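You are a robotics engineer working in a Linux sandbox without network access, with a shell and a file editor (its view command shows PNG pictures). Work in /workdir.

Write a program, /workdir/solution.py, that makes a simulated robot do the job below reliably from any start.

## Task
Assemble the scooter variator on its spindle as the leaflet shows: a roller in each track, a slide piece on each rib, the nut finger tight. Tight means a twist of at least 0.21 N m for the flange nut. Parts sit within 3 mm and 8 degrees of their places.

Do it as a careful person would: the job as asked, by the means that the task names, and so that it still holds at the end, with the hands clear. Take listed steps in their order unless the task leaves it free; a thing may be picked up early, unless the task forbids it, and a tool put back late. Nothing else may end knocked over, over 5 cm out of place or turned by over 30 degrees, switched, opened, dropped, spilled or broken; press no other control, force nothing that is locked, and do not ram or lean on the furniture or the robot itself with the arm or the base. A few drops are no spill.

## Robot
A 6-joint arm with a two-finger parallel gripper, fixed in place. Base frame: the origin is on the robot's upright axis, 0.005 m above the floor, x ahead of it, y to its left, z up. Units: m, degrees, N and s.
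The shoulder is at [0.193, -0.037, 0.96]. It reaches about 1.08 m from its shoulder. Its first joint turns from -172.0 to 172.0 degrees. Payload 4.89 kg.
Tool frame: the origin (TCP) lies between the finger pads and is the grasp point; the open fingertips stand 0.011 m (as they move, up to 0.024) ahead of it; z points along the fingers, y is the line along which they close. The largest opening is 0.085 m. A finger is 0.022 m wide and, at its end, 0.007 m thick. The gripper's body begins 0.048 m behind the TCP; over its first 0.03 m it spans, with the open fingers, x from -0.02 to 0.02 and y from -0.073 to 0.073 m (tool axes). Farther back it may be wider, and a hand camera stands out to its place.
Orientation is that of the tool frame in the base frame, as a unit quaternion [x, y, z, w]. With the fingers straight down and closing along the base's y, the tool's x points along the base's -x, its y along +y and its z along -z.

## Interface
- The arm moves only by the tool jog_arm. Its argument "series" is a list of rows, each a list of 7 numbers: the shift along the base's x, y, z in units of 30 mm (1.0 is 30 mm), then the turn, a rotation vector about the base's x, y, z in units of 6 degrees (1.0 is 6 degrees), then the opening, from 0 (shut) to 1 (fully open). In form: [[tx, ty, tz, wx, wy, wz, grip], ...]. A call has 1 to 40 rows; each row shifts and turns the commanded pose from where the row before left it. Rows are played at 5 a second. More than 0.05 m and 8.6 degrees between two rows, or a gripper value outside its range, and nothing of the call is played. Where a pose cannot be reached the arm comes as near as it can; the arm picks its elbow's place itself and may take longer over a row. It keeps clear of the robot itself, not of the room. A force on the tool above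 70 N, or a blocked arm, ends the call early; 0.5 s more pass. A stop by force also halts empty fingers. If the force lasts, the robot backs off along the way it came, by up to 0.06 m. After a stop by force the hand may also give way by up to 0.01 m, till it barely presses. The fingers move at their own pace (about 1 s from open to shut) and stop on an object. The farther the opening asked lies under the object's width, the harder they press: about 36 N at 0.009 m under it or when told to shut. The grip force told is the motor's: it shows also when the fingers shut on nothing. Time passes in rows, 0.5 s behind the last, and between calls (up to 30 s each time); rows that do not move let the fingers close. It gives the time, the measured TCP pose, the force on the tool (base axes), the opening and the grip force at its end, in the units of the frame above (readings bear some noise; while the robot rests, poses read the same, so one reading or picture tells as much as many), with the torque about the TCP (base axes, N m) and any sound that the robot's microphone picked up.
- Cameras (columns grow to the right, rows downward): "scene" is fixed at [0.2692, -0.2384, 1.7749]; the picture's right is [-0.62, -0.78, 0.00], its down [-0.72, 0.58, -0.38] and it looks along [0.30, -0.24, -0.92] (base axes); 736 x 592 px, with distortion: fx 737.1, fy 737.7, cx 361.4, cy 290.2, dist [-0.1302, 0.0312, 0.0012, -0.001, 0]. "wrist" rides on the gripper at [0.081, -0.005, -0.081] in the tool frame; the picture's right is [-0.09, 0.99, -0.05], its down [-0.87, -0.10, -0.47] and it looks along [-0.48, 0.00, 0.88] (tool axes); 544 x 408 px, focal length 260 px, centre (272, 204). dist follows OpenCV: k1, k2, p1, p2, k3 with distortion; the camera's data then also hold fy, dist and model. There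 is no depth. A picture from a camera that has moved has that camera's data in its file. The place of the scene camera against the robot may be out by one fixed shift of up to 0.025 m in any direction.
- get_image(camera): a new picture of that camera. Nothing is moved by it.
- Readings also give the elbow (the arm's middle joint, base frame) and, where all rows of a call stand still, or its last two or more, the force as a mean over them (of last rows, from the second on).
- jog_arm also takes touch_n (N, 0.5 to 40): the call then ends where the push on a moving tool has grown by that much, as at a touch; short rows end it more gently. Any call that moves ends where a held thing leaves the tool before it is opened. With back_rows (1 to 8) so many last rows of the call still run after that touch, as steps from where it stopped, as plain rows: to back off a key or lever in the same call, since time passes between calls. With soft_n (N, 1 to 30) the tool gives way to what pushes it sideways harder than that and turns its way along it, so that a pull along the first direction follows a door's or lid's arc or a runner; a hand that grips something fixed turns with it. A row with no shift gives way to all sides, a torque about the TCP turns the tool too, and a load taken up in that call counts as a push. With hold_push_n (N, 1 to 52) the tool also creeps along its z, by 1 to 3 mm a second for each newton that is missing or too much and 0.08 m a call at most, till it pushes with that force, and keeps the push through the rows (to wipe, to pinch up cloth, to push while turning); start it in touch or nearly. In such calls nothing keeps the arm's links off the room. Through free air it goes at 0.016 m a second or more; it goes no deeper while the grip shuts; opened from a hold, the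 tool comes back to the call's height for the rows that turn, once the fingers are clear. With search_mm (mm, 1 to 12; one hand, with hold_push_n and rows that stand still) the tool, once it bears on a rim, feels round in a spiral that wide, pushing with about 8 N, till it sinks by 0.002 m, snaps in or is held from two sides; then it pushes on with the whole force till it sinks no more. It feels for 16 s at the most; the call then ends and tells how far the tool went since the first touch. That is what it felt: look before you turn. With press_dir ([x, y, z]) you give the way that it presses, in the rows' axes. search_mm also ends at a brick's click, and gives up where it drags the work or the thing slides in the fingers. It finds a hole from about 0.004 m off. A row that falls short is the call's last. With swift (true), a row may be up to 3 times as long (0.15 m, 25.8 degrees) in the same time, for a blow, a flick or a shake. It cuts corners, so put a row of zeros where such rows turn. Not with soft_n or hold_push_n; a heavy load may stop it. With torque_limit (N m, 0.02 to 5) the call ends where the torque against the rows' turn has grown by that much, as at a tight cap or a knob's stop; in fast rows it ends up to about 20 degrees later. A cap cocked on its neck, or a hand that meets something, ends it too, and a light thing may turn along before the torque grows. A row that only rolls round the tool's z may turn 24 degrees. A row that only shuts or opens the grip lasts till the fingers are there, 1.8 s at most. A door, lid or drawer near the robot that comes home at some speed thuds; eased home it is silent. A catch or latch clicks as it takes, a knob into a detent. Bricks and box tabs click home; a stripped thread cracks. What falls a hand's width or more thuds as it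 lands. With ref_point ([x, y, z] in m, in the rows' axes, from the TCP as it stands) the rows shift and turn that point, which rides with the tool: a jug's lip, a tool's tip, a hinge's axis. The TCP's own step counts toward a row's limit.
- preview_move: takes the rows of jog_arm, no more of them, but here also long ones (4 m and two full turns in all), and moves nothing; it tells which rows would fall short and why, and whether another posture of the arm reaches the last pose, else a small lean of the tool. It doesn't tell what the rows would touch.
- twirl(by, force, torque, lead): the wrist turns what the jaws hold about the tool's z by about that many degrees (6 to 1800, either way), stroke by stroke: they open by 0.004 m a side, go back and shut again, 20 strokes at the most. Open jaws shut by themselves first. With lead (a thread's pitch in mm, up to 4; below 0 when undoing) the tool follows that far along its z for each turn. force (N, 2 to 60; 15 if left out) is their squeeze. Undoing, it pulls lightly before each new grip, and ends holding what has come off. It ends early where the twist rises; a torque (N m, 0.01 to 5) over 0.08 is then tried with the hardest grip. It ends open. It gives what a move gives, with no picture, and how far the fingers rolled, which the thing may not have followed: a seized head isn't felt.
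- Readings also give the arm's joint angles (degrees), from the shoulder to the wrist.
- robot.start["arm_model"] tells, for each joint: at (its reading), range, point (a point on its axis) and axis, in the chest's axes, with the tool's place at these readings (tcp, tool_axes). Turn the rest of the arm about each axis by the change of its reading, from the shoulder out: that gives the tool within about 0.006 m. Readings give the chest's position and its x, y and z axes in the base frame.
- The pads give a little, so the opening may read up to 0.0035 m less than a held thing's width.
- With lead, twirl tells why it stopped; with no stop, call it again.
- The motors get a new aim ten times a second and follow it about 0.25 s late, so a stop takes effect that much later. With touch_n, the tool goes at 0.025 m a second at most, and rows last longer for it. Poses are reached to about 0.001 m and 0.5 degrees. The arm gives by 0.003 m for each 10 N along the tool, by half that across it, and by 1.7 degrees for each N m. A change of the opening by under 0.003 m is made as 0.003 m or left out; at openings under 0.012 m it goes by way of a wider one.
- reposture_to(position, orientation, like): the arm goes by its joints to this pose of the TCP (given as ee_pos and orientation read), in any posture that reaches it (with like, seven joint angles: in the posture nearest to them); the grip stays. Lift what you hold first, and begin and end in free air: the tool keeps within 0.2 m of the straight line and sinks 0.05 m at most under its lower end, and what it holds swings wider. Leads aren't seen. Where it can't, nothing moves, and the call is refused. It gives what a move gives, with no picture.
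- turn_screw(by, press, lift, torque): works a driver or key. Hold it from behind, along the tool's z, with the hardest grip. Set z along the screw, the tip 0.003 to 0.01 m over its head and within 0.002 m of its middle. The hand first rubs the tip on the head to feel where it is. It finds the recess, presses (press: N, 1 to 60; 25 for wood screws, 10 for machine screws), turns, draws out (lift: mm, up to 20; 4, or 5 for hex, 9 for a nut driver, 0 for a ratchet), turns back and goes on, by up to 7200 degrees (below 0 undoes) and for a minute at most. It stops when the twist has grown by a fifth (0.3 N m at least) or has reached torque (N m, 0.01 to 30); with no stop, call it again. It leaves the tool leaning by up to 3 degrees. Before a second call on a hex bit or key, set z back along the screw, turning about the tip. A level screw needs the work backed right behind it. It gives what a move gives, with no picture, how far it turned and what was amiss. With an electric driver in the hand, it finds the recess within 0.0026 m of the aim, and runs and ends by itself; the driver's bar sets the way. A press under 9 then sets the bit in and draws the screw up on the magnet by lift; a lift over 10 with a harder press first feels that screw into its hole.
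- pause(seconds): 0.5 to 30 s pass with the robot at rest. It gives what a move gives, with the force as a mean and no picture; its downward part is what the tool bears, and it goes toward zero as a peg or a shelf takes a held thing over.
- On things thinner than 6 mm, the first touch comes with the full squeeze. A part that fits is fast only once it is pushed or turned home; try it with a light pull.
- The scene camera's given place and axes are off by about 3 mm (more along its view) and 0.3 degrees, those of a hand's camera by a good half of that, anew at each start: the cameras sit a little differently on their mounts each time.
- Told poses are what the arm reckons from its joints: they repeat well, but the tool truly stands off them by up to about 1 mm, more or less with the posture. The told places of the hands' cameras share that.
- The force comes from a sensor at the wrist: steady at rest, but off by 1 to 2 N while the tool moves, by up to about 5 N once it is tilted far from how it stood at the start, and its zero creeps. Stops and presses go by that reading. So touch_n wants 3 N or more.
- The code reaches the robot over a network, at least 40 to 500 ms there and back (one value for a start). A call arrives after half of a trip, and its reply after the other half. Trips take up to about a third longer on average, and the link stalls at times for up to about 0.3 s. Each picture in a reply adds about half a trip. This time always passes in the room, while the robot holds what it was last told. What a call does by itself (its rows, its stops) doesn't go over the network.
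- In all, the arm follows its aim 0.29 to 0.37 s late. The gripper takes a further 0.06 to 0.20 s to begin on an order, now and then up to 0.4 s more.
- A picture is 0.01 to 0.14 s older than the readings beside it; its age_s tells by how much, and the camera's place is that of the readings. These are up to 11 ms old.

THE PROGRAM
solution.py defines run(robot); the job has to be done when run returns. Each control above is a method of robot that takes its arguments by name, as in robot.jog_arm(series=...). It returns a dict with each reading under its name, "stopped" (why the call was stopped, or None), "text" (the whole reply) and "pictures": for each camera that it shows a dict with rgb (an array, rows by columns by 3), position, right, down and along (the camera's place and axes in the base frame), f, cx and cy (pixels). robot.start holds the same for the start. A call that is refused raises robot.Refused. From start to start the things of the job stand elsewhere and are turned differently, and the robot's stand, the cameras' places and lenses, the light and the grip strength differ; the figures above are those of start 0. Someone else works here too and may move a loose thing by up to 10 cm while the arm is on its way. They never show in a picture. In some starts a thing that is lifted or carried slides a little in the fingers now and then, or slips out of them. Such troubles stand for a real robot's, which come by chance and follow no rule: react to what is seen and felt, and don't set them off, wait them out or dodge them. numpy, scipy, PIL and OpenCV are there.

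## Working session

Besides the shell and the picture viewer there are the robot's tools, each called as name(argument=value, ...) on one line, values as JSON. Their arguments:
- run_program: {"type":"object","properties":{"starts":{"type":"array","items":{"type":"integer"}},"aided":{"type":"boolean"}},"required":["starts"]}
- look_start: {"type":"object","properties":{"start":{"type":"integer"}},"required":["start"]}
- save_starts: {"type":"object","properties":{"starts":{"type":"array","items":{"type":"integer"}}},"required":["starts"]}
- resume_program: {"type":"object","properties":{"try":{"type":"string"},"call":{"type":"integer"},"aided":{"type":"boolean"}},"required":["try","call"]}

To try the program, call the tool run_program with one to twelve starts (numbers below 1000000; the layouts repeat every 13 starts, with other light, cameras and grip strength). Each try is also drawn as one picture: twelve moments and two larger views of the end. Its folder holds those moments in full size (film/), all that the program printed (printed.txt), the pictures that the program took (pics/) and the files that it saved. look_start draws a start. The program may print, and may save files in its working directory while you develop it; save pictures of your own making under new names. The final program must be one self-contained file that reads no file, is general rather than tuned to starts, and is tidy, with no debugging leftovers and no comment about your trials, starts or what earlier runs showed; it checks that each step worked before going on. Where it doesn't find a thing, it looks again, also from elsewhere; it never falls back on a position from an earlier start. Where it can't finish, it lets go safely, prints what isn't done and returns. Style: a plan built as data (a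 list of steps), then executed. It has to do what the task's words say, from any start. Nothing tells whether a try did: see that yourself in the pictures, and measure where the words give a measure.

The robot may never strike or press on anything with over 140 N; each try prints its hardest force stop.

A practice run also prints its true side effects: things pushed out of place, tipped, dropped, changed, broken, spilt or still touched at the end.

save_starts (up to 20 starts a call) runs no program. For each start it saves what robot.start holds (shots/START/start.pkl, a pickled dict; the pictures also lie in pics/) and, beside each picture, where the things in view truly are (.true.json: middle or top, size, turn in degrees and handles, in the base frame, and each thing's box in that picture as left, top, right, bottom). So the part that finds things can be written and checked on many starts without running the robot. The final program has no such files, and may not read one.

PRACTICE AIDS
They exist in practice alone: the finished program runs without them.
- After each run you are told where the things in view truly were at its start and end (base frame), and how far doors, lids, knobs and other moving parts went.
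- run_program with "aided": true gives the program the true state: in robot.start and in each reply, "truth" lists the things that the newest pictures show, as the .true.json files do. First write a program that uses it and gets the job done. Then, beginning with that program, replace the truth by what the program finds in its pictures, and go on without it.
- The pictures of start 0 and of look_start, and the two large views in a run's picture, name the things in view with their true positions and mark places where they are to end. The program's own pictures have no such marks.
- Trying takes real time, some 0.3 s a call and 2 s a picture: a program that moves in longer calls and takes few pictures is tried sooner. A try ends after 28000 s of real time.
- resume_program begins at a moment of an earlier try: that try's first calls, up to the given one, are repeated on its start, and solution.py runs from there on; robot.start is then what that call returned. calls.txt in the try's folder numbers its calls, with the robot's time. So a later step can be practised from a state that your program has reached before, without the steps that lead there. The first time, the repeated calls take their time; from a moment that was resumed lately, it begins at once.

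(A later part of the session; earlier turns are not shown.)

```bash
cd /workdir && cat src/g_hand.py src/f_grips.py
```

```text
# ------------------------------------------------------------------ looking, picking and carrying

HOVER = 45.0                  # how far the hand rises from a grip before it moves sideways


class Retry(Exception):
    """This attempt came to nothing; another one may do."""


class Handler:
    """Moves the hand about the bench: looks at parts, picks them up and sets them down."""

    def __init__(self, arm, bench):
        self.arm, self.bench, self.links = arm, bench, arm.links
        self.held = None              # the part in the fingers, in the tool frame
        self.blocked = []             # tool poses at or under which the hand met something

    def shape(self, *openings):
        """Points on the hand and its load, in the tool frame."""
        return np.vstack([BODY_POINTS, *map(finger_points, openings), *([self.held.hull()] if self.held else [])])

    def room(self, tool, points, obstacles, enough=10.0):
        """How far those points of the hand, and the wrist, would be from the obstacles."""
        wrist = clearance(self.links.wrist_points(tool), obstacles, enough + WRIST_RADIUS) - WRIST_RADIUS
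        return clearance(tool.to_world(points), obstacles, wrist)

    def travel(self, goal, opening=None):
        """Goes to the goal from above, by the lowest way that clears everything."""
        arm, frame, obstacles = self.arm, self.bench.frame, self.bench.obstacles()
        start, points = arm.aim, self.shape(arm.opening, arm.opening if opening is None else opening)

        def raised(pose, height):
            lowest = pose.to_world(points)[:, 2].min() - frame.p[2]
            return self.links.nearest(pose.shifted(UP * max(0, height - lowest)))

        def ways():
            heights = (45, 65, 90, 115, 140)
            # A load is kept low and turned before it comes over the variator, off which it would bounce.
            beside = next((p for p in np.linspace(start.p, goal.p, 30) if apart(p, frame.p) < 115), goal.p)
            beside = Pose([*beside[:2], start.p[2]], goal.axes)
            for height in heights if self.held else ():
                yield [raised(start, 45), raised(beside, 45), raised(beside, height), raised(goal, height)]
            for height in heights:
                yield [raised(start, height), raised(goal, height)]
            front = frame.to_world([60, -110, 0])
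            for height in (55, 115, 160):
                yield [raised(pose, height) for pose in (start, Pose(front, start.axes), Pose(front, goal.axes), goal)]

        rated = []
        for way in ways():
            poses = [pose for a, b in zip(way, way[1:]) for pose in arm.way(a, b, 10)]
            rated.append((sum((10 - self.room(pose, points, obstacles)) ** 3 for pose in poses), way))
            if rated[-1][0] < 10:
                break
        way = min(rated, key=lambda pair: pair[0])[1]
        if min(r for r, _ in rated) > 200: print("tight way", [round(r) for r, _ in rated])  #DBG
        if arm.move(*way, goal, opening=opening, pace=25 if self.held else 40):
            if self.held:
                self.check_load()
            print("travel stopped", arm.reading["text"][-300:])  #DBG
            self.blocked.append(goal)
            arm.back_off()
            raise Retry("the arm was stopped on its way")

    def viewpoint(self, part, yaw, slant):
        """A free pose from which the camera sees the part toward yaw, slant off the vertical, or None."""
        centre, points, obstacles = part.centre(), self.shape(FULL_OPENING), self.bench.obstacles()
        axes = self.links.nearest(Pose(centre + UP * 60, downward(yaw))).axes
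        top = part.hull()[:, 2].max() - centre[2]
        crown = centre + UP * top + COMPASS * part.kind.radius
        for height, back in itertools.product(max(top + 118, 3.6 * part.kind.radius) + np.arange(0, 100, 15), (0, 25, 50)):
            eye = centre + UP * height + axes[:, 0] * (height * np.tan(np.radians(slant)) + back)
            tool = self.links.nearest(Pose(eye - axes @ self.arm.mount.p, axes))
            if (self.room(tool, points, obstacles) >= 9.9 and not self.was_blocked(tool)
                    and hidden(crown, tool.to_world(self.arm.mount.p), self.bench.solids(part)).mean() < 0.45):
                return tool
        return None

    def look_at(self, part, yaw, slants=(0, 36)):
        views = []
        for slant in slants:
            tool = self.viewpoint(part, yaw, slant)
            if tool is not None:
                self.travel(tool, FULL_OPENING)
                views.append(self.arm.look())
        return views

    def look_closely(self, part, yaw, slants=(0, 36)):
        """Views of a part that lie far enough apart to tell its height."""
        views = self.look_at(part, yaw, slants)
        outward = bearing(part.centre() - self.links.shoulder)
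        for other in outward + np.array([0, 50, -50, 90, -90, 130, -130]):
            if any(apart(a.camera.p, b.camera.p) > 55 for a, b in itertools.combinations(views, 2)):
                break
            views += self.look_at(part, other, (36,))
        if not views:
            raise Retry(f"the {part.kind.name} cannot be seen from anywhere")
        return views

    def inspect(self, part):
        """Measures a loose part from close by; False if it is not where it was seen."""
        grip = self.choose_grip(part)
        yaw = lean_and_yaw(grip.tool.axes)[1] if grip else bearing(part.centre() - self.links.shoulder)
        views, screens = self.look_closely(part, yaw), self.bench.solids(part)
        found = best_fit([part], views, 5, screens, **LOOSE)
        if found.quality < 0.75:
            found = max(found, self.bench.recognise(part.kind, part.centre(), views, 12, part),
                        key=lambda guess: guess.quality)
        print("inspect", part.kind.name, [v.index for v in views], "q %.2f" % found.quality, "moved", found.centre() - part.centre(), "foot %.1f" % (found.foot() - self.bench.frame.p[2]), "lean %.1f" % angle_between(found.upmost(), UP), "tilt %.0f" % found.pose.tilt)  #DBG
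        _mark("inspect", found, views)  #DBG
        if part.kind is SLIDER and found.quality > GLIMPSED:
            found = self.find_slot(found, part.pose, views, screens)
        if found.quality < GLIMPSED or (views[-1].shows(found.centre())[0] and rate(found, views[-1:], screens) < 0.15):
            return False
        if part.kind is WASHER and lies_right(found):
            found.pose = self.bench.bedded(found).pose
        else:
            level = fit(found.levelled(), views, screens, shift=(1, 1, 1), spans=(1.5, 1, 1))
            if level.quality > found.quality - 0.07:
                found = level
            else: print("  not level", "%.2f" % level.quality)  #DBG
        part.pose, part.quality = found.pose, found.quality
        return True

    def find_slot(self, slider, before, views, screens):
        """Turns a slide piece's pose to where its slot is seen, looking from more sides if need be.

        Lying on its side it shows no slot; then it counts as turned the way it was before.
        """
        flat = [axis * sign for axis in slider.pose.axes.T[[0, 2]] for sign in (1, -1) if abs(axis[2]) < 0.7]
        sides = sorted((bearing(-face) for face in flat),
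                       key=lambda yaw: -abs(wrap(yaw - lean_and_yaw(self.arm.aim.axes)[1])))
        while True:
            turned = [slider.at(slider.pose @ Pose([0, 0, 0], turn(axis * 180))) for axis in (0 * EX, EX, EY, UP)]
            evidence = np.array([0.005 * np.sum(guess.pose.axes * before.axes) for guess in turned])
            if len(flat) < 4:
                evidence += [slot_evidence(guess, views, screens) for guess in turned]
            print("  slot", evidence, [v.index for v in views])  #DBG
            second, best = np.sort(evidence)[-2:]
            if best - second > 0.09 or len(sides) in (0, 4):
                return fit(turned[evidence.argmax()], views, screens, **LOOSE)
            views += self.look_at(slider, sides.pop(0), (42,))
            slider = fit(slider, views, screens, **LOOSE)

    def choose_grip(self, part, seats=None, expected=()):
        """The best grip that the arm reaches with the hand clear; final only if a seat can be reached with it."""
        obstacles = [*self.bench.obstacles(part), *expected]
        near = [solid for solid in obstacles if solid.distance(part.centre()) < 130]
        second_best = None
        for option in sorted(grip_options(part),
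                             key=lambda g: g.cost + 0.03 * abs(self.links.roll(Pose(part.pose.p, g.axes)))):
            if second_best and not option.final:
                break
            if not self.links.reaches(Pose(part.centre() - option.axes[:, 2] * 22 + UP * HOVER, option.axes)):
                continue
            grip = next(filter(None, (placed_grip(part, option, gap, near) for gap in (4.0, 2.5, 1.3))), None)
            if grip and self.allows(grip.tool, obstacles):
                if not grip.final or seats is None or self.aims(part.at(grip.tool.inverse() @ part.pose), seats):
                    return grip
                second_best = second_best or replace(grip, final=False)
        return second_best

    def allows(self, tool, obstacles):
        """Whether the arm can come down to the pose, with the wrist not leaning out beside the work."""
        frame, above = self.bench.frame, tool.shifted(UP * HOVER)
        known = frame.to_local(np.vstack([*self.bench.footprints, tool.p]))[:, 0]
        wrist = frame.to_local(self.links.wrist_joints(tool)[0])[0]
        return (known.min() - 20 < wrist < known.max() + 20 and self.links.reaches(tool) and self.links.reaches(above)
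                and self.room(tool, BODY_POINTS, obstacles) > 6 and not self.was_blocked(above))

    def was_blocked(self, tool):
        return any(np.linalg.norm(tool.p - other.p) < 3 and np.linalg.norm(rotvec_of(tool.axes @ other.axes.T)) < 20
                   for other in self.blocked)

    def aims(self, held, seats):
        """The seats that the arm can bring a held part to, the nearest and most comfortable first."""
        tools = [(seat @ squared(held).pose.inverse(), seat) for seat in seats]
        tools.sort(key=lambda pair: apart(pair[1].p, self.arm.aim.p) + 0.2 * abs(self.links.roll(pair[0])))
        return [seat for tool, seat in tools
                if tool.axes[2, 2] < -0.9 and self.links.reaches(tool.shifted(UP * HOVER))]

    def pick(self, part, grip):
        """Takes the part with that grip, and sees how it sits in the fingers."""
        arm = self.arm
        lowest = grip.tool.to_world(finger_points(grip.opening))[:, 2].min()
        print("pick", part.kind.name, "final", grip.final, "lean", lean_and_yaw(grip.tool.axes)[0].round(), "roll %.0f" % self.links.roll(grip.tool), "open %.1f" % grip.opening, "tips %.1f" % (lowest - self.bench.frame.p[2]))  #DBG
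        self.travel(grip.tool.shifted(UP * HOVER), grip.opening)
        arm.grip(grip.opening)
        arm.settle(grip.tool.shifted(UP * (part.solids()[-1].rims()[:, 2].max() - lowest + 4)), 0.5)
        width = np.ptp(part.solids()[-1].rims() @ grip.tool.axes[:, 1])
        if part.kind is WASHER and grip.final:
            left = arm.lower(grip.tool.p[2] - 5, force=3, pace=1) - 5
            part.pose = part.pose.shifted(UP * np.clip(left, -1, 1))
        else:
            left = arm.lower(grip.tool.p[2])
            if arm.reading["stopped"]:
                arm.rise(0.3)
        if left > 2.2:
            self.blocked.append(grip.tool.shifted(UP * HOVER))
            arm.rise(HOVER)
            raise Retry("the fingers met something on the way down")
        # A hard squeeze would flip the thin washer out from under the pads.
        arm.grip(max(width - 4.5, 0) if part.kind is WASHER else 0)
        if not arm.holds or (grip.final and abs(arm.opening - width) > 4):
            print("  width %.1f for %.1f, left %.1f" % (arm.opening, width, left))  #DBG
            self.release(grip.opening)
            raise Retry("the fingers did not close on the part as planned")
        self.bench.loose.remove(part)
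        view = arm.look()
        guess = part.at(part.pose.shifted(-view.tool.axes[:, 1] * view.tool.to_local(part.centre())[1]))
        frame = downward(lean_and_yaw(view.tool.axes)[1])
        seen = fit(guess, [view], self.bench.solids(), (2, 0.3, 0.05), (0.01, 0.01, 3), frame=frame)
        self.held = part.at(view.tool.inverse() @ seen.pose)
        if grip.final:
            self.held = squared(self.held)
        print("  left %.1f width %.1f" % (left, arm.opening), "view", view.index, "q %.2f" % seen.quality, "before", view.tool.to_local(part.centre()), "after", self.held.centre(), "dyaw %.1f" % wrap(seen.pose.yaw - part.pose.yaw))  #DBG
        _mark("pick", seen, [view])  #DBG
        arm.rise(HOVER)
        self.check_load()

    def check_load(self):
        if not self.arm.holds:
            print("LOST", self.arm.reading["stopped"], self.arm.reading["clock"], self.bench.frame.to_local(self.arm.pose.p))  #DBG
            self.held = None
            raise Retry("the part slipped out of the fingers")

    def check_hold(self):
        """Looks whether the held part has slid in the fingers, and notes where it is; returns the view."""
        self.check_load()
        view = self.arm.look()
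        before = self.held.at(view.tool @ self.held.pose)
        now = max((fit(before.at(before.pose.shifted(-UP * sunk)), [view], frame=view.tool.axes,
                       shift=(0.7, 0.2, 2), twist=(0.01, 3, 2)) for sunk in (0, 2.5, 5)),
                  key=lambda part: part.quality)
        moved = np.median(np.linalg.norm(view.project(now.hull()) - view.project(before.hull()), axis=1))
        slid = moved > 1.5 and now.quality > max(rate(before, [view]) + 0.08, GLIMPSED)
        print("  in hand", view.index, view.tool.to_local(now.centre()) - self.held.centre(), rotvec_of(now.pose.axes @ before.pose.axes.T) @ view.tool.axes, "q %.2f %.2f" % (rate(before, [view]), now.quality), "px %.1f open %.1f" % (moved, self.arm.opening), "SLID" if slid else "")  #DBG
        _mark("hold", now, [view])  #DBG
        if slid:
            self.held = now.at(view.tool.inverse() @ now.pose)
        return view

    def release(self, opening=None, rise=HOVER):
        self.arm.grip(opening or self.arm.opening + 7)
        self.held = None
        self.arm.rise(rise)

    def parking(self, level):
        """Places for the held part, lying like that, with the tool's pose for each; the best first."""
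        bench, fingers = self.bench, finger_points(self.arm.opening + 8)
        for spot, spin in itertools.product(bench.free_spots(level)[:200], sorted(range(-180, 180, 30), key=abs)):
            part = level.turned(turn(UP * spin)).resting(spot)
            tool = part.pose @ self.held.pose.inverse()
            tool = tool.shifted(UP * max(-0.7, spot[2] + 0.6 - tool.to_world(fingers)[:, 2].min()))
            if (self.links.slack(Pose(spot + UP * 90, downward(0))) > 35 and abs(self.links.roll(tool)) < 150
                    and self.allows(tool, bench.obstacles())
                    and clearance(tool.to_world(fingers), bench.solids() + bench.walls) > 5):
                yield part.levelled().resting(spot), tool

    def set_down(self, up=None):
        """Puts the held part down where it is easy to take, with up (in the tool frame) upward."""
        arm = self.arm
        now = self.held.at(arm.pose @ self.held.pose)
        level = now.levelled() if up is None else now.turned(swing(arm.pose.axes @ up, UP))
        for part, tool in self.parking(level):
            grip = self.choose_grip(part)
            if grip and (grip.final or grip.up[2] < 0.5):
                self.travel(tool.shifted(UP * HOVER))
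                self.check_load()
                arm.move(tool.shifted(UP * 10), pace=12)
                arm.lower(tool.p[2], pace=2)
                left = arm.pose.p[2] - tool.p[2]  #DBG
                print("  set down", self.bench.frame.to_local(part.centre()), "left %.1f" % left, "lean", lean_and_yaw(tool.axes)[0].round(), "drop %.1f" % (self.held.at(arm.pose @ self.held.pose).foot() - part.foot()))  #DBG
                self.release()
                part.quality = 1.0
                self.bench.loose.append(part)
                return part
        raise Failed("there is no free spot for the " + level.kind.name)


# ------------------------------------------------------------------ grips

# Tilts of the hand about the line along which it closes; the camera's side sinks at those below zero.
# Taken at one end of this range and set down at the other, a part tips onto its next face.
TILTS = (-35, -20, -10, 0, 10, 20, 33, 48)
SHIFTS = (0, -4, 4, -7, 7)


def slot_evidence(slider, views, screens):
    """How plainly the views show the dark slot where this pose has it: at +x and underneath.

    A face that is seen without it counts against the pose.
    """
    hx, _, hz = SLIDER_HALF
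    faces = ((EX, [[hx, 0, z] for z in np.linspace(1.2 - hz, SLOT_TOP - 1.2, 6)]),
             (-UP, [[x, 0, -hz] for x in np.linspace(-1.5, hx - 1, 6)]))
    evidence = 0.0
    for normal, marks in faces:
        darkness, weight = 0.0, 0.15
        for view in views:
            slot, *legs = (slider.pose.to_world((marks + EY * y) * slider.scale) for y in (0, -3.2, 3.2))
            facing = unit(view.camera.p - slot[0]) @ slider.pose.axes @ normal
            if facing > 0.3 and view.shows(slot).all() and not hidden(slot, view.camera.p, screens).any():
                light = np.minimum(*(view.colours(leg).mean(1) for leg in legs))
                darkness += facing ** 2 * (0.88 - min(1, np.mean(view.colours(slot).mean(1) / (light + 1))))
                weight += facing ** 2
        evidence += darkness / weight
    return evidence


def lies_right(part):
    """Whether the part lies on the face on which it is fitted."""
    upward = part.upmost() @ part.pose.axes[:, 2]
    if part.kind is ROLLER:
        return abs(upward) < 0.5
    return (abs(upward) if part.kind in (BUSH, WASHER) else upward) > 0.5


def squared(held):
    """A part in the tool frame, as the pads set it straight when they close on its flat sides."""
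    if held.kind is ROLLER:
        outward = -EX * np.copysign(1, held.pose.p[0])
        return held.at(Pose(held.pose.p, np.c_[outward, -UP, np.cross(UP, outward)]))
    if held.kind is SLIDER:
        return held.turned(swing(held.pose.axes[:, 1], EY * np.sign(held.pose.axes[1, 1])))
    return held


@dataclass
class Grip:
    cost: float
    axes: np.ndarray          # of the tool
    shift: float              # of the pads' middle from the part's, along the tool's x
    bite: float               # how far the fingertips go down over the part
    up: np.ndarray            # the direction in the part that is to be up when it is set down
    final: bool               # whether the part can be fitted from this grip
    tool: Pose = None
    opening: float = None     # on the way down


def washer_grips(washer):
    """So thin a part is pinched with both fingertips on the ground, best beside what it leans on."""
    whole = WASHER.bite + (washer.levelled().foot() - washer.foot()) / washer.scale
    return [Grip(abs(shift) + cost, downward(yaw), shift, bite, UP, True)
            for yaw in range(0, 360, 5) for shift in (*SHIFTS, -9, 9)
            for bite, cost in ((whole, 0), (WASHER.bite, 12))]


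def grip_options(part):
    """Ways to hold a part: to fit it, to tip it onto another face, or just to move it."""
    kind, up, axis = part.kind, part.upmost(), part.pose.axes[:, 2]
    level, on_end, right = swing(UP, up), abs(up @ axis) > 0.5, lies_right(part)
    square = bearing(level.T @ (part.pose.axes[:, 0] if on_end else axis))
    options, rims = washer_grips(part) if kind is WASHER else [], part.solids()[-1].rims()
    for yaw, tilt in itertools.product(range(0, 360, 15), TILTS):
        skew, crosswise = 0.0, False
        if kind is NUT and on_end:
            skew = abs(wrap(yaw - 90, 60))
        elif kind is SLIDER or not on_end:
            skew = abs(wrap(yaw, 90))
            crosswise = (abs(wrap(yaw, 180)) > 45) != (kind is ROLLER)
        axes = level @ downward(square + yaw) @ turn(EY * tilt)
        cost, then_up = 0.5 * skew + 0.4 * abs(90 - angle_between(axes[:, 1], UP)), up
        if right:
            cost += 0.4 * abs(tilt)
            if not (skew or crosswise or kind is WASHER) and (kind is ROLLER or not tilt):
                options += [Grip(cost, axes, shift, kind.bite, up, True) for shift in {kind.offset, -kind.offset}]
            cost += 30
        elif tilt in (TILTS[0], TILTS[-1]):
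            then_up = turn(axes[:, 1] * np.copysign(np.ptp(TILTS), tilt)) @ up
            if not on_end and (abs(then_up @ axis) if kind in (BUSH, WASHER) else then_up @ axis) < 0.9:
                continue
            cost += skew
        else:
            cost += 0.4 * abs(tilt) + 40 + 10 * crosswise
        bite = kind.bite if right and not (tilt or kind is ROLLER) else np.ptp(rims @ up) / 2 + 3.5
        options += [Grip(cost + 1.2 * abs(shift), axes, shift, bite, then_up, False) for shift in SHIFTS]
    return options


def placed_grip(part, grip, gap, obstacles):
    """The grip with the tool's pose and opening, as deep as the obstacles allow, or None."""
    rims, axes = part.solids()[-1].rims(), grip.axes
    opening = np.ptp((rims if lies_right(part) else part.hull()) @ axes[:, 1]) + 2 * gap
    depth = grip.bite * part.scale - np.ptp(rims @ part.upmost()) / 2
    tool = Pose(rims.mean(0) + axes @ [grip.shift, 0, depth - tip_reach(np.ptp(rims @ axes[:, 1]))], axes)
    fingers = tool.to_world(np.vstack([finger_points(opening), swept_tips(opening, opening - 2 * gap)]))
    spare, most = (0.05, 1.2) if part.kind is WASHER and grip.final else (0.9, min(0.7 * (grip.bite - 3), 7))
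    for lift in np.linspace(0, most, 7):
        room = clearance(fingers + UP * lift, obstacles, 2)
        if room >= spare:
            return replace(grip, tool=tool.shifted(UP * lift), opening=opening)
        if room + most - lift < spare:
            break
    return None
```

```bash
cd /workdir && cat src/b_shapes.py src/c_vision.py
```

```text
# ------------------------------------------------------------------ models of the parts
# An edge sample is a row: point, tangent, the normals of its two faces, kind, weight and
# its lighter side as seen from above (1 left, -1 right, 0 either).

SHARP, OUTLINE = 0, 1


def line(a, b, first=UP, second=UP, kind=SHARP, weight=1.0, step=1.6, light=0):
    a, b = np.array(a, float), np.array(b, float)
    count = max(2, int(np.linalg.norm(b - a) / step))
    points = a + (b - a) * np.linspace(0, 1, count + 2)[1:-1, None]
    return np.c_[points, np.tile([*unit(b - a), *first, *second, kind, weight, light], (count, 1))]


def strip(a, b, half, step):
    """Both edges of a narrow, light top face that runs along x."""
    return np.vstack([line(a + EY * half * side, b + EY * half * side, step=step, light=-side)
                      for side in (-1, 1)])


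def circle(radius, z, face=UP, side=0, kind=SHARP, weight=1.0, count=24, arc=(0, 360), at=(0, 0), light=0):
    """A level circle between a flat face and a wall that faces out (side 1) or in (-1)."""
    out = np.array([heading(a) for a in np.linspace(*arc, 2 * count + 1)[1::2]])
    flat = np.tile(face, (count, 1))
    return np.c_[out * radius + [*at, z], np.cross(UP, out), flat, out * side if side else flat,
                 np.tile([kind, weight, light], (count, 1))]


def around(count, edges, start=0.0):
    """The edges repeated evenly about the z axis."""
    edges = np.vstack(edges)
    return np.vstack([np.c_[(edges[:, :12].reshape(-1, 3) @ turn(UP * a).T).reshape(-1, 12),
                            edges[:, 12:]] for a in start + np.arange(count) * 360 / count])


def barrel(radius, low, high, weight=1.0, step=2.0):
    """The outline of an upright cylinder's wall."""
    return around(40, [line([radius, 0, low], [radius, 0, high], heading(-4.5), heading(4.5),
                            OUTLINE, weight, step)])


def box(half):
    edges = []
    for i, j, k in ((0, 1, 2), (1, 2, 0), (2, 0, 1)):
        for a, b in itertools.product((-1, 1), repeat=2):
            first, second, along = a * np.eye(3)[i], b * np.eye(3)[j], np.eye(3)[k]
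            edges.append(line((first + second - along) * half, (first + second + along) * half,
                              first, second))
    return np.vstack(edges)


def block(half, low, high, at=(0, 0), yaw=0.0):
    return Solid(Pose([at[0], at[1], low], turn(UP * yaw)), high - low, 0, half)


STANDING, LYING, SIDEWAYS, INVERTED = np.eye(3), turn(EX * 90), turn(EY * 90), turn(EX * 180)


@dataclass(eq=False)
class Kind:
    """A kind of part. Its z axis is its axis of symmetry, upright when it stands."""
    name: str
    edges: np.ndarray
    solids: list              # the last one is what the pads take hold of
    bite: float = 0.0         # how far the fingertips go down over it
    offset: float = 0.0       # how far from the pads' middle it is held for fitting
    rests: tuple = ((STANDING, 0),)   # ways to lie, each with the turn after which it looks the same
    rings: tuple = ()         # radius and height over the bench of the circles that give it away
    colour: tuple = None      # mix of red, green and blue in which it alone stands out

    def __post_init__(self):
        self.edges = np.vstack(self.edges)
        points = self.edges[:, :3]
        self.radius = np.hypot(points[:, 0], points[:, 1]).max()
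        self.large = bool(self.radius > 20)       # small parts may lie on it
        self.low = min(s.pose.p[2] for s in self.solids)
        self.high = max(s.pose.p[2] + s.height for s in self.solids)


BASE_HALF, BASE_TOP, BOLT_AT, DISC_TOP, SPINDLE_TOP = 62.0, 5.6, 52.3, 38.0, 95.8
TRACK_FLOOR, RIM_TOP, HUB_TOP, HUB_RADIUS, RIB_TOP = 10.7, 28.4, 31.1, 13.3, 38.0
ROLLER_RADIUS, ROLLER_HALF = 7.5, 6.2
SLIDER_HALF, SLOT_HALF, SLOT_TOP = np.array([5.72, 4.8, 8.0]), 1.65, 1.3
NOTCH_INNER, NOTCH_HALF = 30.1, 5.25
ROLLER_AT, SLIDER_AT = 22.0, 36.6     # from the spindle's axis
RAMP_AT = 33.8                        # the upper end of a track, for a roller
GREEN = (-1.6, 1.4, 0.2)

BASE = Kind("spindle base", [
    circle(45.9, 28.6, count=72), circle(4.65, SPINDLE_TOP, count=16), barrel(5.7, 42, 80, step=4),
    around(4, [line([BASE_HALF, -55, BASE_TOP], [BASE_HALF, 55, BASE_TOP], weight=0.6, step=6),
               circle(5.0, 10.5, count=10, at=(BOLT_AT, BOLT_AT))])],
    [block((BASE_HALF, BASE_HALF), 0, BASE_TOP), cylinder(46, 0, 29),
     cylinder(36, 0, 33), cylinder(20, 0, DISC_TOP), cylinder(6, 0, SPINDLE_TOP),
     *(cylinder(6.5, 0, 10.5, (a * BOLT_AT, b * BOLT_AT)) for a in (-1, 1) for b in (-1, 1))])
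BOARD = Kind("parts board", [
    around(2, [line([80, -100, 10], [80, 100, 10], step=6), line([-80, 100, 10], [80, 100, 10], step=6)])],
    [block((80, 100), 0, 10), block((20.5, 3.5), 0, 20, (55, -70)),
     *(block((71, 2.2), 0, 12.5, (0, y)) for y in (7, 23, 62, 78))])
BUSH = Kind("drive bush", [
    circle(9.5, 33.1, side=1, count=32), circle(6.35, 32.9), barrel(9.6, 0, 33, 0.5, 4),
    circle(9.5, 0, -UP, 1, weight=0.3), circle(6.35, 0.2, -UP)],
    [cylinder(9.6, 0, 33.2)], bite=18, rests=((STANDING, 0), (LYING, 180)),
    rings=((9.5, 33), (6.35, 33)))
PULLEY = Kind("sliding pulley", [
    circle(45.9, RIM_TOP, count=60, light=1), circle(43.0, RIM_TOP, count=48, light=-1),
    circle(9.8, HUB_TOP, light=-1),
    around(6, [strip([inner, y, low], [outer, y, high], 0.87, 2.4) for y in (-7.65, 7.65)
               for inner, low, outer, high in ((15, 16.5, 23, 16.5), (26, 16.7, 41, 24.5))], start=30),
    around(3, [strip([35.5, 0, 37.1], [43.3, 0, 37.1], 1.1, 1.2)]
           + [line([x, y, low], [x, y, 36.1], EX * out, EY * np.sign(y), OUTLINE, step=2.5)
              for x, low, out in ((34.5, 18, -1), (43.6, 29, 1)) for y in (-1.35, 1.35)])],
    [cylinder(46, 0, 16), *(cylinder(46, 0, top, bore=r) for r, top in ((31, 19), (37, 22), (43.3, RIM_TOP))),
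     *(block((4.75, 1.35), 0, RIB_TOP, heading(a) * 39.25, a) for a in (0, 120, 240)),
     cylinder(HUB_RADIUS, 16, HUB_TOP)], bite=12, rests=((STANDING, 120),),
    rings=((45.9, RIM_TOP), (12.6, HUB_TOP), (9.8, HUB_TOP)))
ROLLER = Kind("roller", [
    *(circle(ROLLER_RADIUS - 0.4, ROLLER_HALF * end, UP * end, 1, OUTLINE) for end in (1, -1)),
    barrel(ROLLER_RADIUS, -ROLLER_HALF, ROLLER_HALF, step=1.3)],
    [cylinder(ROLLER_RADIUS, -ROLLER_HALF, ROLLER_HALF)], bite=4.4, offset=9.5,
    rests=((LYING, 180), (STANDING, 0)), colour=GREEN)
PLATE = Kind("ramp plate", [
    circle(12.25, 13.0), circle(5.9, 13.0, count=16),
    around(3, [circle(42, 3.0, count=20, arc=(9, 111)),
               line([NOTCH_INNER, -NOTCH_HALF, 3.0], [NOTCH_INNER, NOTCH_HALF, 3.0]),
               *(line([NOTCH_INNER, y, 3.0], [41.5, y, 3.0]) for y in (-NOTCH_HALF, NOTCH_HALF))])],
    [cylinder(42, 0, 3.0), cylinder(12.25, 3.0, 13.1)], bite=8.2, rests=((STANDING, 120),),
    rings=((42, 3.0), (12.25, 13.0), (5.9, 13.0)))
SLIDER = Kind("slide piece", [box(SLIDER_HALF)],
              [block(SLIDER_HALF[:2], -SLIDER_HALF[2], SLIDER_HALF[2])], bite=6.5,
              rests=((STANDING, 180), (LYING, 180), (SIDEWAYS, 180)))
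WASHER = Kind("thrust washer", [
    *(circle(12.4, 1.35 * end, UP * end, 1, OUTLINE, count=40) for end in (1, -1)),
    *(circle(6.4, 1.35 * end, UP * end, -1, OUTLINE) for end in (1, -1))],
    [cylinder(12.5, -1.4, 1.4)], bite=2.7, rests=((STANDING, 0), (LYING, 180)),
    rings=((12.4, 4), (6.4, 4)))
NUT = Kind("flange nut", [
    circle(11.95, 1.9, side=1, count=32, weight=0.7), circle(6.1, 12.6),
    around(6, [line([9.0, -5.2, 12.6], [9.0, 5.2, 12.6], UP, EX, step=2)]),
    circle(11.95, 0, -UP, count=32), circle(6.4, 0, -UP)],
    [cylinder(12, 0, 2.2), cylinder(9.2, 2.2, 12.6)], bite=8.4,
    rests=((STANDING, 60), (INVERTED, 60), (turn(EY * 105), 360)),
    rings=((6.1, 12.6), (9.4, 12.6), (12, 2)))


@dataclass(eq=False)
class Part:
    kind: Kind
    pose: Pose
    scale: float
    quality: float = 0.0      # share of the model's visible edges found in the pictures

    def at(self, pose):
        return Part(self.kind, pose, self.scale)

    def solids(self):
        return [s.placed(self.pose, self.scale) for s in self.kind.solids]

    def centre(self):
        return self.pose.to_world(UP * (self.kind.low + self.kind.high) / 2 * self.scale)

    def hull(self):
        return np.vstack([solid.rims() for solid in self.solids()])

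    def foot(self):
        return self.hull()[:, 2].min()

    def turned(self, rotation):
        """The same part, turned about its centre."""
        centre = self.centre()
        return self.at(Pose(centre + rotation @ (self.pose.p - centre), rotation @ self.pose.axes))

    def resting(self, spot):
        """The same part, shifted so that it rests on the spot."""
        return self.at(self.pose.shifted(spot - [*self.centre()[:2], self.foot()]))

    def upmost(self):
        """The direction in the part that would be straight up if it lay on a level surface."""
        axes = self.pose.axes
        if self.kind is not SLIDER and abs(axes[2, 2]) < 0.7:
            return unit(UP - axes[:, 2] * axes[2, 2])
        index = abs(axes[2]).argmax() if self.kind is SLIDER else 2
        return axes[:, index] * np.sign(axes[2, index])

    def levelled(self):
        return self.turned(swing(self.upmost(), UP))


def ways_to_lie(kind, scale, spot):
    """The part on the spot, on each of its faces and turned every way."""
    return [Part(kind, Pose(spot, turn(UP * yaw) @ rest), scale).resting(spot)
            for rest, period in kind.rests for yaw in range(0, max(period, 1), 5 if kind.large else 20)]


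# ------------------------------------------------------------------ model of the hand

FULL_OPENING, PAD_HALF, PAD_THICK = 85.0, 11.0, 7.0
WRIST_RADIUS = 45.0


def tip_reach(opening):
    """How far the fingertips stand ahead of the TCP; the fingers swing on parallel links."""
    return float(np.sqrt(57.5 ** 2 - (opening / 2 - 5.5) ** 2)) - 33.3


def finger_slabs(opening):
    """One finger as slabs, each between two sections: z, half width in x, inner y, outer y."""
    tip, y = tip_reach(opening), opening / 2
    pad = [(tip - back, PAD_HALF, y, y + PAD_THICK) for back in (0, 14, 37)]
    links = [(tip - 6, 7, y, y + 10.5), (tip - 10, 7, y, y + 13), (tip - 22, 7, y, y + 13),
             (tip - 37, 7, y, y + 13), (tip - 41, 19.5, y, y + 16), (tip - 49, 19.5, y, y + 32),
             (-62, 19.5, 0, max(63, y + 32)), (-80, 19.5, 0, 68)]
    return [*zip(pad, pad[1:]), *zip(links, links[1:])]


def finger_points(opening):
    """Points on both fingers and their links, in the tool frame."""
    levels = np.vstack([np.linspace(a, b, 2, endpoint=False) for a, b in finger_slabs(opening)])
    return np.array([[x * half, side * y, z] for z, half, inner, outer in levels
                     for x in (-1, -0.5, 0, 0.5, 1) for y in (inner, outer) for side in (-1, 1)])


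def swept_tips(opening, width):
    """Points close together on the area that the fingertips sweep as they shut on that width."""
    return np.array([[x, side * y, tip_reach(max(width, 2 * (y - PAD_THICK)))] for side in (-1, 1)
                     for x in np.linspace(-PAD_HALF, PAD_HALF, 11)
                     for y in np.linspace(width / 2, opening / 2 + PAD_THICK, 6)])


def body_points():
    """Points on the hand's body, its camera and the arm's last link, in the tool frame."""
    camera = itertools.product(range(58, 103, 11), range(-22, 23, 11), (-64, -104))
    plug = itertools.product((-62, -51), range(-18, 19, 12), (-82, -120))
    return np.vstack([*(COMPASS * 42 + UP * z for z in (-80, -105, -130, -180)), list(camera), list(plug)])


BODY_POINTS = body_points()

# ------------------------------------------------------------------ pictures and model fitting

CHANNELS = np.array([[0.33, 0.34, 0.33], [0.9, 0, -0.9], [-0.6, 1.2, -0.6]], np.float32)
FAINT_EDGE = 2.5              # grey levels per pixel


def sample(image, pixels, how=cv2.INTER_LINEAR):
    """The image's values at a two-dimensional array of pixel positions."""
    return cv2.remap(image, np.ascontiguousarray(pixels, np.float32), None, how)


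class View:
    """A picture with its camera. For the hand camera, mount is the camera's pose in the tool."""

    def __init__(self, picture, tool=None, mount=None, opening=FULL_OPENING):
        self.rgb = picture["rgb"]
        self.focal = np.array([picture["f"], picture.get("fy") or picture["f"]], float)
        self.middle = np.array([picture["cx"], picture["cy"]]) - 0.5
        self.distortion = picture.get("dist")
        self.told = camera_pose(picture)
        self.tool, self.mount = tool, mount
        self.free = np.zeros(self.rgb.shape[:2], np.uint8)
        self.free[3:-3, 3:-3] = 1
        if tool is not None:
            self._mask_fingers(opening)

    @property
    def camera(self):
        return self.told if self.tool is None else self.tool @ self.mount

    def _mask_fingers(self, opening):
        for side, slab in itertools.product((-1, 1), finger_slabs(opening)[:-1]):
            corners = [[x * (half + 1), side * y, z + 0.5] for z, half, inner, outer in slab
                       for x in (-1, 1) for y in (inner - 1, outer + 1.5)]
            outline = self.project(self.tool.to_world(corners)).round().astype(np.int32)
            cv2.fillConvexPoly(self.free, cv2.convexHull(outline), 0)

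    def project(self, points):
        q = self.camera.to_local(points)
        flat = np.clip(q[..., :2] / np.maximum(q[..., 2:], 1e-3), -4, 4)
        if self.distortion is not None:
            k1, k2, p1, p2, k3 = self.distortion
            x, y = flat[..., 0], flat[..., 1]
            r2 = x * x + y * y
            gain = 1 + r2 * (k1 + r2 * (k2 + r2 * k3))
            bent = np.stack([x * gain + 2 * p1 * x * y + p2 * (r2 + 2 * x * x),
                             y * gain + 2 * p2 * x * y + p1 * (r2 + 2 * y * y)], -1)
            flat = np.where(r2[..., None] < 2, bent, flat)
        return flat * self.focal + self.middle

    def shows(self, points):
        """Which points fall in the picture and beside the fingers."""
        return sample(self.free, self.project(np.atleast_2d(points))[None], cv2.INTER_NEAREST)[0] > 0

    def window(self, pixels, margin, colour):
        """Gradients (x, y) around the pixels, with the window's corner."""
        size = np.array(self.rgb.shape[1::-1])
        low = np.clip(pixels.min(0) - margin, 0, size - 8).astype(int)
        high = np.clip(pixels.max(0) + margin, low + 8, size).astype(int)
        cut = np.s_[low[1]:high[1], low[0]:high[0]]
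        mix = CHANNELS if colour is None else np.array([colour, [0] * 3, [0] * 3], np.float32)
        image = cv2.GaussianBlur(self.rgb[cut].astype(np.float32) @ mix.T, (0, 0), 0.7)
        free = self.free[cut][..., None]
        return cv2.Scharr(image, -1, 1, 0) / 32 * free, cv2.Scharr(image, -1, 0, 1) / 32 * free, low

    def colours(self, points):
        return sample(self.rgb, self.project(points)[None])[0].astype(float)


def camera_pose(picture):
    axes = np.array([picture["right"], picture["down"], picture["along"]], float).T
    return Pose(np.array(picture["position"]) * 1000, Rotation.from_matrix(axes).as_matrix())


def hidden(points, eye, solids):
    """Which points the solids hide from the eye."""
    steps = np.r_[np.arange(1.5, 30, 1.5), np.arange(30, 110, 4)]
    rays = points[:, None] + unit(eye - points)[:, None] * steps[:, None]
    middle = rays.mean(0)
    spread = np.linalg.norm(points - points.mean(0), axis=1).max()
    blocked = np.zeros(len(points), bool)
    for solid in solids:
        if solid.distance(middle).min() <= spread:
            blocked |= solid.distance(rays).min(1) < -0.4
    return blocked


def visible_edges(part, view, screens=()):
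    """Points, pixels, picture normals, weights and light sides of the edges that the view shows."""
    edges, eye = part.kind.edges, view.camera.p
    sight = unit(part.pose.to_local(eye) - edges[:, :3] * part.scale)
    first, second = (sight * edges[:, 6:9]).sum(1) > 0, (sight * edges[:, 9:12]).sum(1) > 0
    facing = np.where(edges[:, 12] == OUTLINE, first ^ second, first | second)
    edges, sight = edges[facing], sight[facing]
    points = part.pose.to_world(edges[:, :3] * part.scale)
    seen = view.shows(points)
    if seen.any():
        seen &= ~hidden(points, eye, part.solids()[1:] + list(screens))
    points, edges, sight = points[seen], edges[seen], sight[seen]
    pixels = view.project(points)
    along = unit(view.project(points + 0.1 * edges[:, 3:6] @ part.pose.axes.T) - pixels)
    weights = edges[:, 13] * np.linalg.norm(np.cross(sight, edges[:, 3:6]), axis=1)
    return points, pixels, np.c_[-along[:, 1], along[:, 0]], weights, edges[:, 14]


def edge_field(gx, gy):
    """Edge direction as a doubled-angle vector whose length saturates with contrast."""
    xx, yy, xy = (gx * gx).sum(2), (gy * gy).sum(2), (gx * gy).sum(2)
    power = xx + yy + 1e-6
    return np.dstack([xx - yy, 2 * xy]) / (power + 2 * FAINT_EDGE * np.sqrt(power))[..., None]


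def search(guesses, views, reach, step, screens=()):
    """Slides each guess sideways to where its edges match best; returns them best first."""
    grid = np.arange(-int(reach / step), int(reach / step) + 1) * step
    shifts = np.array([[x, y, 0] for x in grid for y in grid if np.hypot(x, y) <= reach + 0.1])
    scores, weight = np.zeros((len(guesses), len(shifts))), np.zeros(len(guesses))
    centre = guesses[0].centre()
    for view in views:
        offsets = view.project(centre + shifts) - view.project(centre)
        if not view.shows(centre + shifts).any():
            continue
        gx, gy, corner = view.window(view.project(guesses[0].hull()), abs(offsets).max() + 30,
                                     guesses[0].kind.colour)
        directions = cv2.GaussianBlur(edge_field(gx, gy), (0, 0), 0.7)
        for i, guess in enumerate(guesses):
            _, pixels, normals, weights, _ = visible_edges(guess, view, screens)
            if len(pixels):
                x, y = normals.T
                wanted = np.c_[x * x - y * y, 2 * x * y] * weights[:, None]
                found = sample(directions, pixels - corner + offsets[:, None])
                scores[i] += found.reshape(len(shifts), -1) @ wanted.ravel()
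                weight[i] += weights.sum()
    scores /= weight[:, None] + 5
    found = [Part(g.kind, g.pose.shifted(shifts[s.argmax()]), g.scale, s.max())
             for g, s in zip(guesses, scores)]
    return sorted(found, key=lambda part: -part.quality)


def match_edges(part, view, span, screens):
    """Looks across each model edge for the picture's edge.

    Returns the points, the pixels that each would move across its edge for a millimetre of
    shift, the offsets found (pixels), how sure each find is, and the samples' weights.
    """
    points, pixels, normals, weights, light = visible_edges(part, view, screens)
    if len(points) < 4:
        return np.zeros((0, 3)), np.zeros((0, 3)), np.zeros(0), np.zeros(0), np.zeros(0)
    gx, gy, corner = view.window(pixels, span + 6, part.kind.colour)
    steps = np.arange(-span - 0.5, span + 0.6, 0.5)
    probe = pixels[:, None] - corner + normals[:, None] * steps[:, None]
    gx, gy = sample(gx, probe, cv2.INTER_CUBIC), sample(gy, probe, cv2.INTER_CUBIC)
    nx, ny = normals[:, 0, None, None], normals[:, 1, None, None]
    across, along = np.linalg.norm(gx * nx + gy * ny, axis=2), np.linalg.norm(gy * nx - gx * ny, axis=2)
    peak = np.zeros(across.shape, bool)
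    peak[:, 1:-1] = (across[:, 1:-1] > across[:, :-2]) & (across[:, 1:-1] >= across[:, 2:])
    strength = np.maximum(across - along, 0) * peak * ((gx * nx + gy * ny)[..., 0] * light[:, None] <= 0)
    best = np.clip((np.sqrt(strength) * np.exp(-0.5 * (steps / span) ** 2)).argmax(1), 1, len(steps) - 2)
    rows = np.arange(len(points))
    before, at, after = (across[rows, best + k] for k in (-1, 0, 1))
    offsets = steps[best] + np.clip(0.25 * (after - before) / np.maximum(2 * at - before - after, 1e-6),
                                    -0.5, 0.5)
    sure = strength[rows, best] ** 2 / (strength[rows, best] ** 2 + FAINT_EDGE ** 2)
    slopes = np.stack([((view.project(points + 0.1 * e) - pixels) * normals).sum(1) * 10
                       for e in np.eye(3)], 1)
    return points, slopes, offsets, sure, weights


def rate(part, views, screens=()):
    """The share of the part's visible edges that the pictures confirm."""
    found, total = 0.0, 3.0
    for view in views:
        _, _, offsets, sure, weights = match_edges(part, view, 1.5, screens)
        found += (weights * sure * np.exp(-0.5 * (offsets / 0.8) ** 2)).sum()
        total += weights.sum()
    return found / total


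def fit(guess, views, screens=(), shift=(5, 5, 0.7), twist=(0.01, 0.01, 10), growth=1e-5,
        frame=np.eye(3), spans=(3, 2, 1.5, 1.5, 1), mount=None):
    """Refines a part's pose on its edges in several views.

    shift, twist (along frame's axes) and growth say how far the guess may be off. With mount,
    the hand camera's pose in the tool is refined too, in place.
    """
    part = guess.at(guess.pose)
    slack = np.r_[shift, np.radians(twist), growth, [] if mount is None else [3, 3, 0.001, .01, .01, .01]]
    gone = np.zeros(len(slack))
    for span in spans:
        matrix, vector = np.diag(slack ** -2.0), -gone / slack ** 2
        for view in views:
            points, slopes, offsets, sure, weights = match_edges(part, view, span, screens)
            arms = points - part.pose.p
            rows = np.c_[slopes @ frame, np.cross(arms, slopes) @ frame, (arms * slopes).sum(1)]
            if mount is not None:
                rows = np.c_[rows, -slopes @ view.tool.axes,
                             -np.cross(points - view.camera.p, slopes) @ view.tool.axes]
            trusted = rows.T * (2 * weights * sure / (1 + (offsets / (0.45 * span)) ** 2))
            matrix += trusted @ rows
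            vector += trusted @ offsets
        change = np.linalg.solve(matrix, vector)
        gone += change
        part.pose = Pose(part.pose.p + frame @ change[:3],
                         turn(np.degrees(frame @ change[3:6])) @ part.pose.axes)
        part.scale *= 1 + change[6]
        if mount is not None:
            mount.p = mount.p + change[7:10]
            mount.axes = turn(np.degrees(change[10:])) @ mount.axes
    part.quality = rate(part, views, screens)
    return part


def best_fit(guesses, views, reach, screens=(), keep=3, step=1.2, **slack):
    """Searches from all guesses, refines the most promising and returns the best."""
    found = search(guesses, views, reach, step, screens)[:keep]
    return max((fit(part, views, screens, **slack) for part in found), key=lambda part: part.quality)


def peaks(score, spacing, count):
    """Indices of the highest local maxima of a map, best first."""
    score, found = score.astype(np.float32), []
    for _ in range(count):
        row, column = np.unravel_index(score.argmax(), score.shape)
        found.append((row, column))
        cv2.circle(score, (int(column), int(row)), int(spacing), float(score.min()), -1)
    return found


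def ring_mean(image, inner, outer):
    """Each pixel's mean over the ring between two radii (pixels)."""
    span = np.arange(-int(outer), int(outer) + 1)
    radius = np.hypot(*np.meshgrid(span, span))
    kernel = ((radius >= inner) & (radius <= outer)).astype(np.float32)
    return cv2.filter2D(image.astype(np.float32), -1, kernel / kernel.sum())


def find_base(view, height):
    """The spindle base in the scene picture, with its y axis turned toward the leaflet."""
    eye, along, cell = view.camera.p, view.camera.axes[:, 2], 4.0
    span = np.arange(-600, 600, cell)
    ground = eye + along * (height - eye[2]) / along[2] + np.dstack(np.broadcast_arrays(*np.meshgrid(span, span), 0))
    rgb = np.log(sample(view.rgb, view.project(ground + UP * 30)) + 10.0)
    grey, blue = rgb.mean(2), rgb[..., 2] - rgb[..., 0]
    disc, rim = (10 / cell, 40 / cell), (49 / cell, 60 / cell)
    mottle = np.sqrt(np.maximum(ring_mean(grey ** 2, *disc) - ring_mean(grey, *disc) ** 2, 0))
    score = (ring_mean(grey, *disc) - np.maximum(ring_mean(grey, *rim), ring_mean(grey, 65 / cell, 95 / cell))
             - mottle + ring_mean(blue, *rim) - ring_mean(blue, 90 / cell, 110 / cell))
    inside = sample(view.free, view.project(ground + UP * 30), cv2.INTER_NEAREST)
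    score[ring_mean(inside, 0, 110 / cell) < 0.9] = score.min()
    base = max((best_fit([Part(BASE, Pose(ground[at], turn(UP * yaw)), scale)
                          for yaw in range(0, 90, 5) for scale in (0.94, 0.98, 1.02, 1.06)],
                         [view], 10, step=2, growth=0.03, shift=(5, 5, 0.01))
                for at in peaks(score, 60 / cell, 3)), key=lambda part: part.quality)

    def whiteness(pose):
        patch = pose.to_world([[x, y, 0] for x in range(-100, 200, 15) for y in range(200, 380, 15)])
        return np.mean(view.colours(patch).min(1) ** 2)

    base.pose = max((base.pose @ Pose([0, 0, 0], turn(UP * a)) for a in (0, 90, 180, 270)), key=whiteness)
    return base
```

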